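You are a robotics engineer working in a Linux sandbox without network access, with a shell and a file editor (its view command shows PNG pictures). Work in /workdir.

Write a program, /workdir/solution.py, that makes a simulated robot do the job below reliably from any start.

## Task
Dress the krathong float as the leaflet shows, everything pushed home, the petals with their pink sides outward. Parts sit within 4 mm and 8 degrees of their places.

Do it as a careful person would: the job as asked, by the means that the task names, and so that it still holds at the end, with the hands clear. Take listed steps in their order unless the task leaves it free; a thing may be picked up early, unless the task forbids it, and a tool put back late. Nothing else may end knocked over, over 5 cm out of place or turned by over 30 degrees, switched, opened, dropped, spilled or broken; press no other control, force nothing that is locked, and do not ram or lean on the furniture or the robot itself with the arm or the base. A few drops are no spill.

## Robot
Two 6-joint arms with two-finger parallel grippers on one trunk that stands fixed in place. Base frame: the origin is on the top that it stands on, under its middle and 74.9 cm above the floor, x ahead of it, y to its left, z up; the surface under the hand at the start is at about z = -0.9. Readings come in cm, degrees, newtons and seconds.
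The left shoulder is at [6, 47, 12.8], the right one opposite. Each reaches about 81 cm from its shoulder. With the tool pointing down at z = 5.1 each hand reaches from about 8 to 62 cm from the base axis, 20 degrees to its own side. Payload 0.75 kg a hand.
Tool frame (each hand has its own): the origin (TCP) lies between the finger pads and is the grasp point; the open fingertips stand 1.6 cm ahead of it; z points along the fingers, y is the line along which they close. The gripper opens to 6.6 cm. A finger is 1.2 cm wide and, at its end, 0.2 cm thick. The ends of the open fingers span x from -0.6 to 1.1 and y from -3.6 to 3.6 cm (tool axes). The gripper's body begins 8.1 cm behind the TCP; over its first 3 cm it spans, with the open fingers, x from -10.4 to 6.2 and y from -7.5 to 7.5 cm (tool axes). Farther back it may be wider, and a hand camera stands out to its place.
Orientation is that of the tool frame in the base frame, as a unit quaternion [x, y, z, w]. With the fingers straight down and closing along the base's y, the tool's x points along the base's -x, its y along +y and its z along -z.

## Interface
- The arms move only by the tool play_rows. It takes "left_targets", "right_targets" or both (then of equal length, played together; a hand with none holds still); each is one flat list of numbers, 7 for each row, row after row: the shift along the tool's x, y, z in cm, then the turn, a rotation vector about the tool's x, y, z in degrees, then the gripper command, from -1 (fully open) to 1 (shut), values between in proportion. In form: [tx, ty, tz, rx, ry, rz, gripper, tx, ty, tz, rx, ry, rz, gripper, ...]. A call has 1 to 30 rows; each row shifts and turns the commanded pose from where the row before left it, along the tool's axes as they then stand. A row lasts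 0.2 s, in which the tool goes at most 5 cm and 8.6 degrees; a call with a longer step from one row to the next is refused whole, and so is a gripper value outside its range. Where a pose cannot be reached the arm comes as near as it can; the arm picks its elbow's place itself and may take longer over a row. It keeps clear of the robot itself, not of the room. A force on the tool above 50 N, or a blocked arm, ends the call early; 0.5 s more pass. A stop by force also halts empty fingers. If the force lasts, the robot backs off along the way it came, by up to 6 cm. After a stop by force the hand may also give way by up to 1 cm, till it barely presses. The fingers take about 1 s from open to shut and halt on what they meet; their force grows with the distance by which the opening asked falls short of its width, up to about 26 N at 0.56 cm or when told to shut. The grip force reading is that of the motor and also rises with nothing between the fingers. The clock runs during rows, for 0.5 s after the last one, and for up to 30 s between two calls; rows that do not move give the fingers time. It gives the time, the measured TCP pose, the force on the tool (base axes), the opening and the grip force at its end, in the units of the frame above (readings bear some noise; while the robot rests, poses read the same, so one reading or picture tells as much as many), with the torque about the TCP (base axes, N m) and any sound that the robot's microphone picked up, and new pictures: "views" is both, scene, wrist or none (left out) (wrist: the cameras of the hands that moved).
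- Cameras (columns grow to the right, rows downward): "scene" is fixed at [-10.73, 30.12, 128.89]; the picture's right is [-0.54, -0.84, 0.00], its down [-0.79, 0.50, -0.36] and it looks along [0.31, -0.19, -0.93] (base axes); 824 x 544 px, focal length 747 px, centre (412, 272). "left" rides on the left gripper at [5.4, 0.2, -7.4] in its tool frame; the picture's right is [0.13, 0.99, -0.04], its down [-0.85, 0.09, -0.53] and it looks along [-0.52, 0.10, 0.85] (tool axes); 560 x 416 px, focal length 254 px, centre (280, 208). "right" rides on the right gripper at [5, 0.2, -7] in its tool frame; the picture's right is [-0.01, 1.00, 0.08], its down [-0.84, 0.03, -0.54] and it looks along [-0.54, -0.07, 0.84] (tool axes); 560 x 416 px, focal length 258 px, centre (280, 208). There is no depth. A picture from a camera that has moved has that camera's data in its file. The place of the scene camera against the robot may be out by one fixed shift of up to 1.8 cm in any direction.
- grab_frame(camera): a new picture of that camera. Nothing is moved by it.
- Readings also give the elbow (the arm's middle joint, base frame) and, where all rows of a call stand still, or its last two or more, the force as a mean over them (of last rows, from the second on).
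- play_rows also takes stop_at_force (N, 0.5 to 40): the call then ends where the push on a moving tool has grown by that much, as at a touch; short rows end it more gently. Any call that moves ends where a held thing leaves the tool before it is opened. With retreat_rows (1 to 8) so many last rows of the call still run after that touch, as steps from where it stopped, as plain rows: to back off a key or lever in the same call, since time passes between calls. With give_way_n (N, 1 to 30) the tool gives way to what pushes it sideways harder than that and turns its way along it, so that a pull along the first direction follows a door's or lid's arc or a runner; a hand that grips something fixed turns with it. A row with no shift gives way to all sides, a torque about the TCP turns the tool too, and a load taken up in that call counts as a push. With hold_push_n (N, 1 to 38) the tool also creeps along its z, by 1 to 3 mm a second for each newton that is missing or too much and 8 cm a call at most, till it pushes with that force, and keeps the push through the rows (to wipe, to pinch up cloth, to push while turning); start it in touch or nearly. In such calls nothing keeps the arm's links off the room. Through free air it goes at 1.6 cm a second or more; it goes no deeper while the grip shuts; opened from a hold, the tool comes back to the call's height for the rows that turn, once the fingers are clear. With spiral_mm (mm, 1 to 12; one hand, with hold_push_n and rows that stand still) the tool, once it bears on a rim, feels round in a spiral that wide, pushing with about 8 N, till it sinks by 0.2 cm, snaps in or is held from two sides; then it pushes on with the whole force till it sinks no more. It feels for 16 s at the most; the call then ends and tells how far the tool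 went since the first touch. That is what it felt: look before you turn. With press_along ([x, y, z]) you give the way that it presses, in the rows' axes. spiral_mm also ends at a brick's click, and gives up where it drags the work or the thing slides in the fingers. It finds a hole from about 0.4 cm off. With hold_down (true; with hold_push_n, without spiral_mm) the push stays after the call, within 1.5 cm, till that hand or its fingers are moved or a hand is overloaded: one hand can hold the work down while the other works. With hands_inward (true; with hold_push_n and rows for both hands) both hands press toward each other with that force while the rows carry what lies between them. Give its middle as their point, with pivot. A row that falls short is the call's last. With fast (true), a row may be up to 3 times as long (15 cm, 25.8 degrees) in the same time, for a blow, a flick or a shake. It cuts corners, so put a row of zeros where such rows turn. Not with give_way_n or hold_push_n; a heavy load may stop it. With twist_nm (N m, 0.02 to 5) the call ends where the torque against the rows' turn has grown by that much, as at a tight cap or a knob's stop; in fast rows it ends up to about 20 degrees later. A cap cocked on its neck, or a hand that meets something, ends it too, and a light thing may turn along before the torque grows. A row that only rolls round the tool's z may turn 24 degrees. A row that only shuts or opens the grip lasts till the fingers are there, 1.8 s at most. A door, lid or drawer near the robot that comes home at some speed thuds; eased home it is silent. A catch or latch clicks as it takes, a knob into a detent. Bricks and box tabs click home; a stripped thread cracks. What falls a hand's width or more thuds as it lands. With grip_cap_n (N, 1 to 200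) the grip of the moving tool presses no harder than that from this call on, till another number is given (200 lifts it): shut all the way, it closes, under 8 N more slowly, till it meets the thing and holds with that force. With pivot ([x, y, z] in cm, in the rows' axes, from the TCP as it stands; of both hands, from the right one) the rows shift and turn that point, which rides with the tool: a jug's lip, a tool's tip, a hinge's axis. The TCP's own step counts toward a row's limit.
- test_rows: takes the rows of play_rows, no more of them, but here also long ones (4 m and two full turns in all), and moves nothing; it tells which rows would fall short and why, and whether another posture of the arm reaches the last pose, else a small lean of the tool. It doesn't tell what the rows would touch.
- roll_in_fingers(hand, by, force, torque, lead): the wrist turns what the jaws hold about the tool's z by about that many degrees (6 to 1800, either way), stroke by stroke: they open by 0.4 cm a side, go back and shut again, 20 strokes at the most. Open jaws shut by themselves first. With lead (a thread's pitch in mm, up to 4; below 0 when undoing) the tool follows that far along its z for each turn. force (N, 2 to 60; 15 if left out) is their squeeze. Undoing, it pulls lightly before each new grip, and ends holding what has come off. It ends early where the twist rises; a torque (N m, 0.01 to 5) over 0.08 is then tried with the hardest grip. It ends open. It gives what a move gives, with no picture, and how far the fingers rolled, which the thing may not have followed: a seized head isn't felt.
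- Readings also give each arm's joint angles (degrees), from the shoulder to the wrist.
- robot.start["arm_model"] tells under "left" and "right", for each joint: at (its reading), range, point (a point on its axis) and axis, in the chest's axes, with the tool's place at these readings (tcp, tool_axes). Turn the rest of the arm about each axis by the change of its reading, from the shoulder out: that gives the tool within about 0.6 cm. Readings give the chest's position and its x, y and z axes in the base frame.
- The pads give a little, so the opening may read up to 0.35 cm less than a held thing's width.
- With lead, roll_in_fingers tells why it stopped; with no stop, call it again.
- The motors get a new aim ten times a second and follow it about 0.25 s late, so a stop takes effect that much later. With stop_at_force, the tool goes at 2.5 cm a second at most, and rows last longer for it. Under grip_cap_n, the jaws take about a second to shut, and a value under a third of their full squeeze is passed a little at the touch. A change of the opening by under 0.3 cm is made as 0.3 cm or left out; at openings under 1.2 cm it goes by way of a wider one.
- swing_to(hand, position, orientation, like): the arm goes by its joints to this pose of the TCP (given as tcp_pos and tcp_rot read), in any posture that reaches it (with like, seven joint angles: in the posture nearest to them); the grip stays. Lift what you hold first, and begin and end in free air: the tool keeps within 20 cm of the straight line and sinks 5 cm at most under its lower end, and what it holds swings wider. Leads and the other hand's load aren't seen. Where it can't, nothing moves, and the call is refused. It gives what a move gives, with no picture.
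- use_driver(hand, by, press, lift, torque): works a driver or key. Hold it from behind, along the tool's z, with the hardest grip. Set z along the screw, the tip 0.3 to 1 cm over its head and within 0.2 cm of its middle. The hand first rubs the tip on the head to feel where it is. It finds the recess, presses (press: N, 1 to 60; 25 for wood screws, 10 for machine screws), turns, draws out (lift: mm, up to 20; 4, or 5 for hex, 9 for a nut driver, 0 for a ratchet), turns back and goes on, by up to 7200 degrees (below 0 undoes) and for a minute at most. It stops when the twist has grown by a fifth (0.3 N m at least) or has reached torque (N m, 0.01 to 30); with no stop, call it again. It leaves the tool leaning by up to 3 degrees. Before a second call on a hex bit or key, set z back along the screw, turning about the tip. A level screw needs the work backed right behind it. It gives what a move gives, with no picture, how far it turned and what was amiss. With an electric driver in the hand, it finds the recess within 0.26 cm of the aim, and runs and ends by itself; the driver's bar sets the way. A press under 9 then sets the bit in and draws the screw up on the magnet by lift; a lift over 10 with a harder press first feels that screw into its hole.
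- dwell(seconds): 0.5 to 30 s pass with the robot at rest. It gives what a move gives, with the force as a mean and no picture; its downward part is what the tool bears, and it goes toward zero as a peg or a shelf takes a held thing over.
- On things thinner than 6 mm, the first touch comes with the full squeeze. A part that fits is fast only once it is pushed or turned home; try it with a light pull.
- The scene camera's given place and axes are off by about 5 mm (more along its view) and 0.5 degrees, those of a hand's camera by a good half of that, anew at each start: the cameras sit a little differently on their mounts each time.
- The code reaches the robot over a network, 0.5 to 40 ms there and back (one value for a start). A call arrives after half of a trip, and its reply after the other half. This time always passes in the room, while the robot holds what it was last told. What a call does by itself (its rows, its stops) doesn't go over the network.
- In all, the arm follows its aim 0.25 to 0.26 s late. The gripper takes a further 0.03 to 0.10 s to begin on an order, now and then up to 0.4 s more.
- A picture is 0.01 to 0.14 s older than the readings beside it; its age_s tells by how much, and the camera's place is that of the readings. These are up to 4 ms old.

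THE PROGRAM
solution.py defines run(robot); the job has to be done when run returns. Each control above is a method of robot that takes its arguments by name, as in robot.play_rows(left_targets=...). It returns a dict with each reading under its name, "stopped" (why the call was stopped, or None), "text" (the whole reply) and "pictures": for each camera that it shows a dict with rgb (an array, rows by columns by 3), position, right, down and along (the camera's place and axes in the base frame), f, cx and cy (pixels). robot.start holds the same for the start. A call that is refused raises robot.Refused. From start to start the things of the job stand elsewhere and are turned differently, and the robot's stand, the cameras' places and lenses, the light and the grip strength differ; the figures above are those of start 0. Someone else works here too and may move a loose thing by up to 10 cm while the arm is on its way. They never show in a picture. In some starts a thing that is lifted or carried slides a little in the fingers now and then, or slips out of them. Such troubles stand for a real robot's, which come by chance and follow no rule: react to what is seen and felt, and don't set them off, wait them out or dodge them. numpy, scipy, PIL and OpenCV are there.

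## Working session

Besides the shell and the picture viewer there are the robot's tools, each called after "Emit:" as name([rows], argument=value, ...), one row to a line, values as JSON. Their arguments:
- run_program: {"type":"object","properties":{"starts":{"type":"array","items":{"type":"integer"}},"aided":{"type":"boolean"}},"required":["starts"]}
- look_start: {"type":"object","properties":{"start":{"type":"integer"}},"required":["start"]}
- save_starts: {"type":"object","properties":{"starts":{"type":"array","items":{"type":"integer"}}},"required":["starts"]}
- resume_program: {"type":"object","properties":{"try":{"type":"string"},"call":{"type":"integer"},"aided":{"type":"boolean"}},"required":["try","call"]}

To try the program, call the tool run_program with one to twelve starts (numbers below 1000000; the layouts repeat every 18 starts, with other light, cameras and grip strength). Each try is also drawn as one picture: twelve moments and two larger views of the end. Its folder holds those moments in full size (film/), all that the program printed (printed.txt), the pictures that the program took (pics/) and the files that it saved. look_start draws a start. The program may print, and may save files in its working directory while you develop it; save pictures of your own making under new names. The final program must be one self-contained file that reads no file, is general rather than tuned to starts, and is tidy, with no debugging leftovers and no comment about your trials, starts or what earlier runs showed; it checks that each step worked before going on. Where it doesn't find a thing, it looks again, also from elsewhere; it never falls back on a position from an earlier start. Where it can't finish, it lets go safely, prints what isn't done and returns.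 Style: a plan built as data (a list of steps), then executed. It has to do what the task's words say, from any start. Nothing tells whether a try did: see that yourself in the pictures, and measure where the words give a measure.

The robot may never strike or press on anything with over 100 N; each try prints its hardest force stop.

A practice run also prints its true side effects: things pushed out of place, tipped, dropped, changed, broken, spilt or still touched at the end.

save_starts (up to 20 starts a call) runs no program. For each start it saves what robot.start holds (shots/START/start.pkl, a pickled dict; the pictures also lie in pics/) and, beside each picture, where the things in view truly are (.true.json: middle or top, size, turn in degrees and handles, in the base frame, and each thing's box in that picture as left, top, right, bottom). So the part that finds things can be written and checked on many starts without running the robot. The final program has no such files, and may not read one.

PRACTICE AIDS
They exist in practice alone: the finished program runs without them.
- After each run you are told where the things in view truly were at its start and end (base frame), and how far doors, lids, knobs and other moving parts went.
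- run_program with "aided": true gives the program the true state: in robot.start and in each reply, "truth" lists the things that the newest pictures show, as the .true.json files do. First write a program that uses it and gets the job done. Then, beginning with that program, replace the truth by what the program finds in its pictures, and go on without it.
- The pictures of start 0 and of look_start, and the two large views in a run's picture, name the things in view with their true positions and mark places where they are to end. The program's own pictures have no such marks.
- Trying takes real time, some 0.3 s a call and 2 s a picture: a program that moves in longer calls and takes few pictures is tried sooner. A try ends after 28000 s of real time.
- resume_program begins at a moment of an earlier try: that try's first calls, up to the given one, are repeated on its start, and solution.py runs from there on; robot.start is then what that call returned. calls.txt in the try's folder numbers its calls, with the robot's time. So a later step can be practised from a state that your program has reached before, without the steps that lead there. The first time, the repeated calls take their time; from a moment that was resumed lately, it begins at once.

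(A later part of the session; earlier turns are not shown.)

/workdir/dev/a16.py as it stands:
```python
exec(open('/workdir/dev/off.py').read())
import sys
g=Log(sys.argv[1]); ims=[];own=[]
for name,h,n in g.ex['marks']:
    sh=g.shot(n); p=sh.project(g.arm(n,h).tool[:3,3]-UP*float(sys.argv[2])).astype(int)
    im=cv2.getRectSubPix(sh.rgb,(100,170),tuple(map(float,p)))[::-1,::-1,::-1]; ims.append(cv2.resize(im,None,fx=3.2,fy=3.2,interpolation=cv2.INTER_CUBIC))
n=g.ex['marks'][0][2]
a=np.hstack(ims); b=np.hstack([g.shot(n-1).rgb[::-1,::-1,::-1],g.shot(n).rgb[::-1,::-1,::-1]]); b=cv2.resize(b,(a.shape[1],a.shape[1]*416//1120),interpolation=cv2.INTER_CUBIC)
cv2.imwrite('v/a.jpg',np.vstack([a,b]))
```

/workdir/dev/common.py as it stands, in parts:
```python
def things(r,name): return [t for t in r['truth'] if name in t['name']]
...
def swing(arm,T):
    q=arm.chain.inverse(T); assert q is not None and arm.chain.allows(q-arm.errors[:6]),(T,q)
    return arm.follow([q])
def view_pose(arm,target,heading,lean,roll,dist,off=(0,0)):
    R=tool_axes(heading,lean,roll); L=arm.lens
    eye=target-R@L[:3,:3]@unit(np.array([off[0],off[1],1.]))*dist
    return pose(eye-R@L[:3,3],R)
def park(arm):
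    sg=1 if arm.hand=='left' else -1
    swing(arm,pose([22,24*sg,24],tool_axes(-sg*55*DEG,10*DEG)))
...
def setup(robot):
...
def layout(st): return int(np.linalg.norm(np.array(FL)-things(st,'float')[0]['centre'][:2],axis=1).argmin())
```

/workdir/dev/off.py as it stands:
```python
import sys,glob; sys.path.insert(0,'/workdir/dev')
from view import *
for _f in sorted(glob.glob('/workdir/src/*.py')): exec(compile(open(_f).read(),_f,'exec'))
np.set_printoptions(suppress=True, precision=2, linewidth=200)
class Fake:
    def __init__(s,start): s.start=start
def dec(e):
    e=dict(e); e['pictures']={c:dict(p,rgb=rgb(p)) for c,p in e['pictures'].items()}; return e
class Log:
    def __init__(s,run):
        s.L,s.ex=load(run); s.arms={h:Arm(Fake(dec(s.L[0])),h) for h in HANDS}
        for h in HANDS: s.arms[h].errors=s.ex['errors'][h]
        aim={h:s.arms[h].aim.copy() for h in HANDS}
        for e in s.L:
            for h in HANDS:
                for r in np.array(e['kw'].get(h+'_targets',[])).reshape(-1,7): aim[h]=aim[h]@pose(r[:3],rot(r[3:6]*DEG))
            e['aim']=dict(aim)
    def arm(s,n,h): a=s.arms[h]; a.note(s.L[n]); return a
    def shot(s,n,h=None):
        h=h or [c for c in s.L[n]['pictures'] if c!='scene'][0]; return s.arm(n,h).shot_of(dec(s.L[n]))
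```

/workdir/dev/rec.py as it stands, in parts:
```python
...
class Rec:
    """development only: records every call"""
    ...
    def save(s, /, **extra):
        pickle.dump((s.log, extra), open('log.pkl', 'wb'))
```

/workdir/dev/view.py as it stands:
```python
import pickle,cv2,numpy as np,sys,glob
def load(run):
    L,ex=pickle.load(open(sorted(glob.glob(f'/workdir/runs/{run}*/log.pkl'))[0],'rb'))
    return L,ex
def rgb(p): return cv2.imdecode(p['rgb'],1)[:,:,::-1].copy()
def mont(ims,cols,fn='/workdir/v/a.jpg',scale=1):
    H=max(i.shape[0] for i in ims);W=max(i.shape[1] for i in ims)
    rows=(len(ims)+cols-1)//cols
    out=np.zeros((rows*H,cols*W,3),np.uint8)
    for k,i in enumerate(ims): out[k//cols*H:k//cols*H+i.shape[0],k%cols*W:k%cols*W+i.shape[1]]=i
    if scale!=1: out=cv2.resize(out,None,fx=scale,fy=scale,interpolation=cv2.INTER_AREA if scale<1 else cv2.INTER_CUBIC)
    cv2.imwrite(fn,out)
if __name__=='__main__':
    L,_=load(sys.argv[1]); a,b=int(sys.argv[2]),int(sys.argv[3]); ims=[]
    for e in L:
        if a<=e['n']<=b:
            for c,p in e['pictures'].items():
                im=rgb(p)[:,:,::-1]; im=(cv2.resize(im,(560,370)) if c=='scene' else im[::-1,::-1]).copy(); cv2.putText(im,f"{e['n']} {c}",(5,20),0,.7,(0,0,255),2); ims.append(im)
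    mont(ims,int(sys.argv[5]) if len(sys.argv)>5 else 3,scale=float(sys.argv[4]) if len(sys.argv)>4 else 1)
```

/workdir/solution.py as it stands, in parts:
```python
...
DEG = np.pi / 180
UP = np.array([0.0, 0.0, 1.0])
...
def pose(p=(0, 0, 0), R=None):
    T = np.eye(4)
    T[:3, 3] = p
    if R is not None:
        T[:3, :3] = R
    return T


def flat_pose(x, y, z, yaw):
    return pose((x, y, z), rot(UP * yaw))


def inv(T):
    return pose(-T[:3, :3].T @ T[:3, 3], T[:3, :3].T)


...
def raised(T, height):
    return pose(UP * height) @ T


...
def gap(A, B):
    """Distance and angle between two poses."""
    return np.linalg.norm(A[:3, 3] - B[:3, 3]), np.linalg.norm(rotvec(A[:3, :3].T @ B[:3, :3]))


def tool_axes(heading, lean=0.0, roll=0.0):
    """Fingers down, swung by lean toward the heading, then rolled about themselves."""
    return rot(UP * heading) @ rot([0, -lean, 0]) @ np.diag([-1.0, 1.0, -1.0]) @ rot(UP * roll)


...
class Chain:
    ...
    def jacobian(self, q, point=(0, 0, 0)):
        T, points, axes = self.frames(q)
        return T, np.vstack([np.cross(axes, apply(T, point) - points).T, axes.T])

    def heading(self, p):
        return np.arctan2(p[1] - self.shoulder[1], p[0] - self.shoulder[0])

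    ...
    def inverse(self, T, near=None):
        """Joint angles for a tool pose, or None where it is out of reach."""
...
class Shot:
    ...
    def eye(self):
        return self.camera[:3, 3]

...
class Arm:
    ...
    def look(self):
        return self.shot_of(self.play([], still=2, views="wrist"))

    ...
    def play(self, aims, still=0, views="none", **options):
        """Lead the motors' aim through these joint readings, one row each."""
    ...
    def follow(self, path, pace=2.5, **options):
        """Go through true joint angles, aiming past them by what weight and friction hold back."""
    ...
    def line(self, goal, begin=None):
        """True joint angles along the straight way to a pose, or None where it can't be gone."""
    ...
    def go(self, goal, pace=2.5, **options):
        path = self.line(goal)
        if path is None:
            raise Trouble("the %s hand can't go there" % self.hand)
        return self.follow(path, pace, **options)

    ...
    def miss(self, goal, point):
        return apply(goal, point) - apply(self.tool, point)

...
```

View /workdir/v/a.jpg

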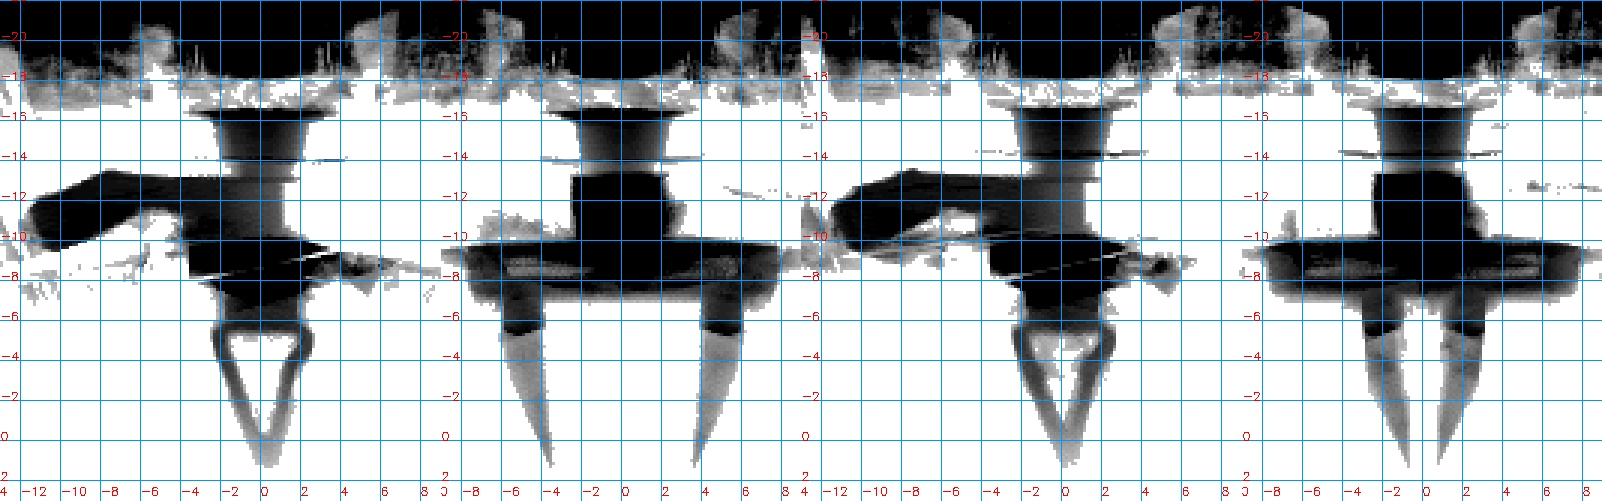

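```bash
cd /workdir
grep -i "petal\|'tilt'" runs/007_start0/printed.txt runs/008_start0/printed.txt | cut -c1-230 | head -30; grep -n "petal" dev/e3.py dev/e4.py | cut -c1-250
```

```text
runs/007_start0/printed.txt:up 13 tool [ 26.29 -19.4    9.97] w 2.77 F [ 0.4  0.7 -6.1] {'centre': [26.4, -19.5, 8.8], 'yaw': -30.0, 'tilt': 2, 'foot_top_z': [6.0, 11.5]}
runs/008_start0/printed.txt:up 12 tool [ 26.46 -19.45   9.92] w 2.77 F [ 1.3  0.2 -5.2] {'centre': [26.6, -19.5, 8.7], 'yaw': -30.0, 'tilt': 2, 'foot_top_z': [6.0, 11.5]}
runs/008_start0/printed.txt: hover 20 tool [31.57 -1.82  7.22] w 2.77 F [-1.2  0.1  1.8] {'centre': [31.5, -1.9, 6.0], 'yaw': -24.0, 'tilt': 1, 'foot_top_z': [3.3, 8.7]}
runs/008_start0/printed.txt: down 26 tool [31.86 -1.22  6.9 ] w 2.77 F [ 3.2  4.1 15.4] {'centre': [31.8, -1.4, 5.7], 'yaw': -24.0, 'tilt': 10, 'foot_top_z': [2.8, 8.6]}
runs/008_start0/printed.txt: hover 34 tool [31.7  -1.87  7.38] w 2.77 F [-1.3 -2.2  1.8] {'centre': [31.6, -2.0, 6.2], 'yaw': -24.0, 'tilt': 7, 'foot_top_z': [3.3, 9.0]}
runs/008_start0/printed.txt: down 40 tool [31.98 -1.16  6.6 ] w 2.66 F [ 1.3  4.4 12.4] {'centre': [31.9, -1.4, 5.6], 'yaw': -23.0, 'tilt': 19, 'foot_top_z': [2.5, 8.7]}
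runs/008_start0/printed.txt: hover 46 tool [31.83 -1.96  7.44] w 2.66 F [-1.7 -1.7  2.4] {'centre': [31.7, -2.3, 6.4], 'yaw': -23.0, 'tilt': 21, 'foot_top_z': [3.3, 9.5]}
runs/008_start0/printed.txt: down 52 tool [32.18 -1.4   6.24] w 2.66 F [ 2.6  3.7 11.1] {'centre': [32.0, -1.8, 5.4], 'yaw': -25.0, 'tilt': 32, 'foot_top_z': [2.2, 8.5]}
runs/008_start0/printed.txt: hover 59 tool [31.92 -2.02  7.27] w 2.66 F [0.1 0.  2.6] {'centre': [31.8, -2.4, 6.4], 'yaw': -24.0, 'tilt': 34, 'foot_top_z': [3.2, 9.6]}
runs/008_start0/printed.txt: down 65 tool [32.16 -1.66  5.72] w 2.66 F [2.8 3.8 8. ] {'centre': [31.9, -2.1, 5.0], 'yaw': -25.0, 'tilt': 45, 'foot_top_z': [1.9, 8.1]}
runs/008_start0/printed.txt: hover 72 tool [32.   -2.07  7.42] w 2.66 F [-0.8  1.7  3.7] {'centre': [31.8, -2.5, 6.7], 'yaw': -25.0, 'tilt': 46, 'foot_top_z': [3.6, 9.8]}
runs/008_start0/printed.txt: down 78 tool [32.07 -1.95  5.4 ] w 2.66 F [0.3 0.1 4.9] {'centre': [31.8, -2.4, 4.8], 'yaw': -26.0, 'tilt': 52, 'foot_top_z': [1.7, 7.8]}
runs/008_start0/printed.txt: hover 87 tool [32.07 -2.08  7.33] w 2.66 F [-0.6 -0.3 -5. ] {'centre': [31.8, -2.6, 6.8], 'yaw': -26.0, 'tilt': 53, 'foot_top_z': [3.7, 9.8]}
runs/008_start0/printed.txt: down 93 tool [32.35 -1.71  7.  ] w 2.66 F [0.9 1.8 3.3] {'centre': [32.1, -2.2, 6.4], 'yaw': -26.0, 'tilt': 51, 'foot_top_z': [3.3, 9.4]}
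runs/008_start0/printed.txt: hover 100 tool [32.13 -2.14  7.41] w 2.66 F [-0.6 -1.4  2.4] {'centre': [31.9, -2.6, 6.8], 'yaw': -26.0, 'tilt': 53, 'foot_top_z': [3.8, 9.8]}
runs/008_start0/printed.txt: down 106 tool [32.15 -1.93  5.28] w 2.66 F [2.  1.9 5.2] {'centre': [31.9, -2.4, 4.7], 'yaw': -26.0, 'tilt': 54, 'foot_top_z': [1.7, 7.7]}
runs/008_start0/printed.txt: hover 120 tool [32.29 -2.22  7.54] w 2.66 F [2.8 7.4 0.6] {'centre': [32.0, -2.7, 7.0], 'yaw': -26.0, 'tilt': 55, 'foot_top_z': [4.0, 10.0]}
runs/008_start0/printed.txt: down 126 tool [32.47 -2.2   6.31] w 2.66 F [1.7 1.4 3.8] {'centre': [32.2, -2.7, 5.7], 'yaw': -26.0, 'tilt': 53, 'foot_top_z': [2.7, 8.7]}
runs/008_start0/printed.txt: hover 142 tool [32.44 -2.29  7.48] w 2.66 F [ 4.3  7.6 -2.7] {'centre': [32.2, -2.8, 6.9], 'yaw': -27.0, 'tilt': 55, 'foot_top_z': [4.0, 9.9]}
runs/008_start0/printed.txt: down 148 tool [32.52 -2.13  6.89] w 2.66 F [1.3 2.  4. ] {'centre': [32.3, -2.6, 6.3], 'yaw': -26.0, 'tilt': 53, 'foot_top_z': [3.3, 9.3]}
runs/008_start0/printed.txt:up 170 tool [20.51 21.95 17.09] w 0.79 F [ 1.4 -1.4 -6.5] {'centre': [20.4, 21.8, 17.3], 'yaw': -80.0, 'tilt': 1, 'foot_top_z': [12.2, 22.4]}
runs/008_start0/printed.txt:mid 174 tool [20.05 -0.02 13.96] w 0.79 F [ 0.2  9.7 -1.4] {'centre': [20.0, 0.2, 14.1], 'yaw': -35.0, 'tilt': 1, 'foot_top_z': [9.0, 19.3]}
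runs/008_start0/printed.txt:mid 177 tool [20.1  -0.08 14.12] w 0.79 F [-3.3  4.5 -0.1] {'centre': [20.2, -0.3, 14.3], 'yaw': -120.0, 'tilt': 0, 'foot_top_z': [9.2, 19.4]}
dev/e3.py:17:        p=things(st,'petal')[1]; yaw=(p['yaw']+90)*DEG; c=np.array([*p['centre'][:2],p['foot_top_z'][0]+6])
dev/e3.py:19:        L.fingers(3.5); swing(L,raised(G,9)); L.look(); L.go(raised(G,.5),1); n=robot.n; print(L.settle(G),robot.n-n); L.look(); rep(L,'petal','at')
dev/e3.py:20:        L.fingers(0,8); L.look(); rep(L,'petal','shut')
dev/e3.py:21:        L.go(raised(G,11),1); L.look(); rep(L,'petal','up')
dev/e3.py:23:        swing(L,pose([24,4,16],tool_axes(-55*DEG,25*DEG))); L.look(); rep(L,'petal','mid')
dev/e4.py:24:        p=things(st,'petal')[1]; yaw=(p['yaw']+90)*DEG; c=np.array([*p['centre'][:2],p['foot_top_z'][0]+5])
dev/e4.py:27:        L.fingers(0,12); L.go(raised(G,12),1); L.look(); rep(L,'petal','up')
dev/e4.py:31:            swing(L,pose(c,tool_axes(hd*DEG,35*DEG))); L.look(); R.look(); rep(L,'petal','mid')
```

```bash
cd /workdir && python3 dev/view.py 011_start0 44 68 1 3 && cp v/a.jpg v/b.jpg; python3 dev/a16.py 011_start6 5; cp v/a.jpg v/c.jpg; python3 dev/a16.py 011_start2 3; python3 -c "
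import cv2,numpy as np
a=cv2.imread('v/a.jpg');c=cv2.imread('v/c.jpg');cv2.imwrite('v/c.jpg',cv2.resize(np.vstack([a,c]),None,fx=.7,fy=.7,interpolation=cv2.INTER_AREA))"
```

```text
(no output)
```

View /workdir/v/b.jpg

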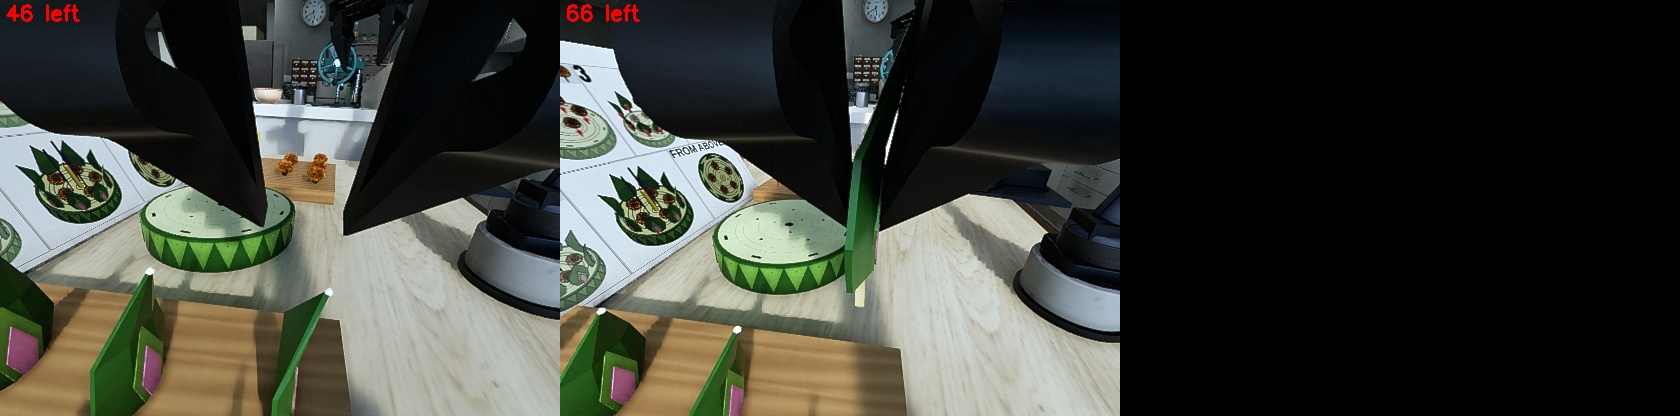

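View /workdir/v/c.jpg

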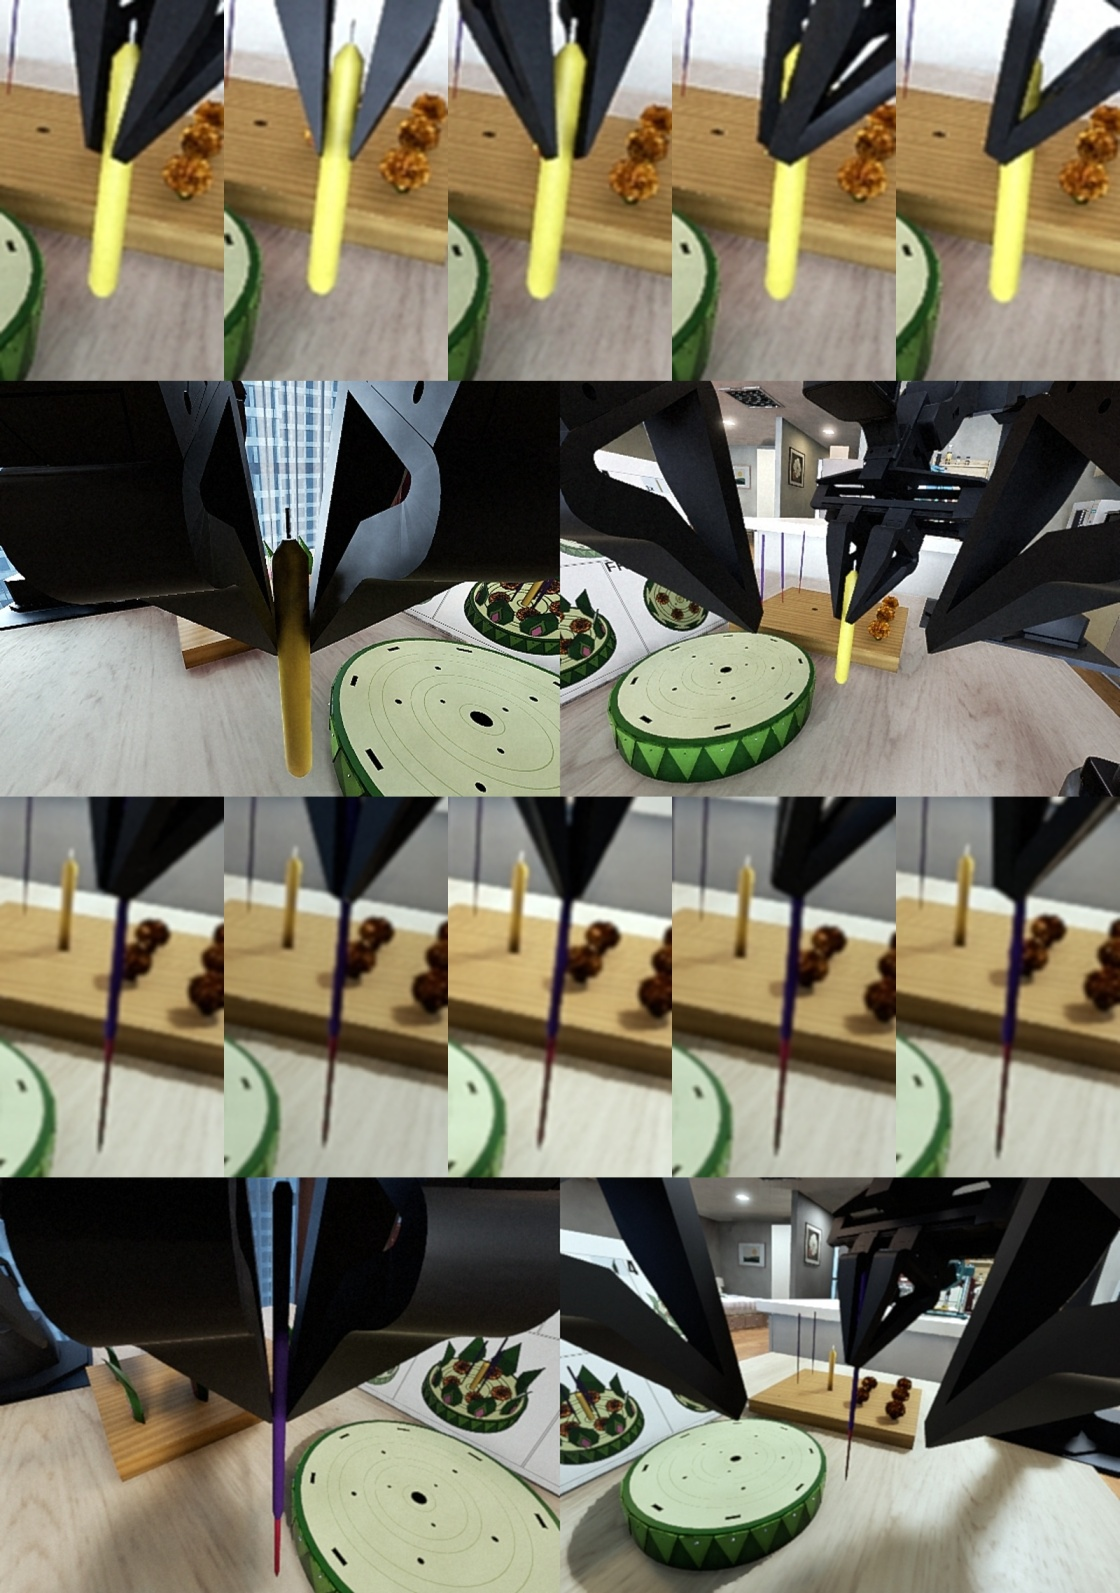

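```bash
cd /workdir
cat > dev/e8.py <<'E'

def run(robot):
    robot=Rec(robot); arms={}; top=s=None; marks=[]
    try:
        st=robot.start; k=layout(st)
        arms,top,s=setup(robot); R,L=arms['right'],arms['left']
        M=np.array([t['centre'] for t in things(st,'marigold')]); Pt=np.array([t['centre'] for t in things(st,'petal')])
        for a,sg in((L,1),(R,-1)):
            c=np.array([34,29*sg,4.])
            for hd,lean,roll,d in((0,30,0,34),(-sg*35,25,0,34),(-sg*70,25,0,32),(sg*40,25,0,32),(0,5,90*sg,34)):
                try: swing(a,view_pose(a,c,hd*DEG,lean*DEG,roll*DEG,d,(0,-.38))); a.look(); marks.append(('survey',a.hand,robot.n))
                except (Trouble,AssertionError) as e: print('no',hd)
            c=Pt[np.linalg.norm(Pt-[25,22,5],axis=1).argmin()] if a is L else M[np.linalg.norm(M-[25,-22,5],axis=1).argmin()]
            for hd in range(-150,151,30 if k%4==0 else 100):
                try: swing(a,view_pose(a,c+UP,a.chain.heading(c)+hd*DEG,35*DEG,0,21,(0,-.38))); a.look(); marks.append(('orbit',a.hand,robot.n)); a.go(raised(a.tool,8))
                except (Trouble,AssertionError) as e: print('no',hd)
            park(a)
        rng=np.random.default_rng(k); a=R if k%2 else L
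        for i in range(48):
            v=i%4; h=[5,12][i//4%2]; c=top[:3,3]+[*rng.uniform(-4,4,2),1]; hold=inv(pose([0,0,h],tool_axes(0,30*DEG))); tip=hold[:3,3]
            Q=flat_pose(*c,a.chain.heading(c)+rng.uniform(-.6,.6))@inv(hold)
            try: q=a.chain.inverse(raised(Q,5)); a.follow([q]+a.line(raised(Q,1.5),q))
            except Exception as e: print(e); continue
            if v==3: a.aim_q=a.aim_q.copy(); a.aim_q[[0,2]]=(a.q-a.sag)[[0,2]]
            def err():
                T,J=a.chain.jacobian(a.joints,tip); m=a.miss(Q,tip); way=J[:3,1]/J[2,1] if v!=2 else UP
                return J,(m-way*m[2])[:2],-m[2]
            def step(J,e,dz):
                d=np.zeros(6)
                if v==2: d=np.linalg.lstsq(np.vstack([J[:3],6*J[3:],np.eye(6)]),np.r_[e,dz,np.zeros(9)],rcond=None)[0]
                else:
                    cost=np.array([1000,1,1000,2,2,.3] if v!=1 else [1,1,1000,1000,2,1000])
                    K=J[:2]-np.outer(J[:2,1]/J[2,1],J[2]); cost[1]=1000
                    d=np.linalg.lstsq(np.vstack([K,3*J[5:],np.diag(cost)]),np.r_[e,np.zeros(7)],rcond=None)[0]
                    if dz: d[1]=max(0,(dz-J[2]@d)/J[2,1])
                a.play([a.aim_q+d])
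            e0=err()[1]
            for n in range(15):
                J,e,z=err()
                if z<.45 and np.hypot(*e)<.04+.002*n: break
                step(J,.8*e,-min(.6,z-.3) if z>.45 else 0)
            J,e,z=err(); step(J,e*0,-.6); J,e1,z1=err(); step(J,e*0,-.4); _,e2,z2=err()
            print('DROP',v,h,n,*np.round([np.hypot(*e0),np.hypot(*e),np.hypot(*e1),np.hypot(*e2),z,z-z1,z1-z2,gap(a.tool,Q)[1]/DEG],3))
    finally:
        robot.save(errors={h:a.errors for h,a in arms.items()},top=top,s=s,marks=marks)
        print('\n'*30)
E
python3 - <<'E'
import numpy as np
exec(open('/workdir/dev/off.py').read()); exec(open('/workdir/dev/common.py').read())
a=Log('011_start4').arms['left']
for d in (21,24,26): print(view_pose(a,np.array([25,22,6.]),0,35*DEG,0,d,(0,-.38))[:3,3])
print(view_pose(a,np.array([34,29,4.]),0,30*DEG,0,34,(0,-.38))[:3,3])
E
sed -i 's/35\*DEG,0,21,(0,-.38)))/35*DEG,0,21 if a is L else 31,(0,-.38)))/' dev/e8.py
cat src/*.py dev/rec.py dev/common.py dev/e8.py > solution.py
```

```text
[18.73 22.65 17.82]
[16.62 22.65 19.95]
[15.21 22.65 21.37]
[20.45 29.66 26.3 ]
```

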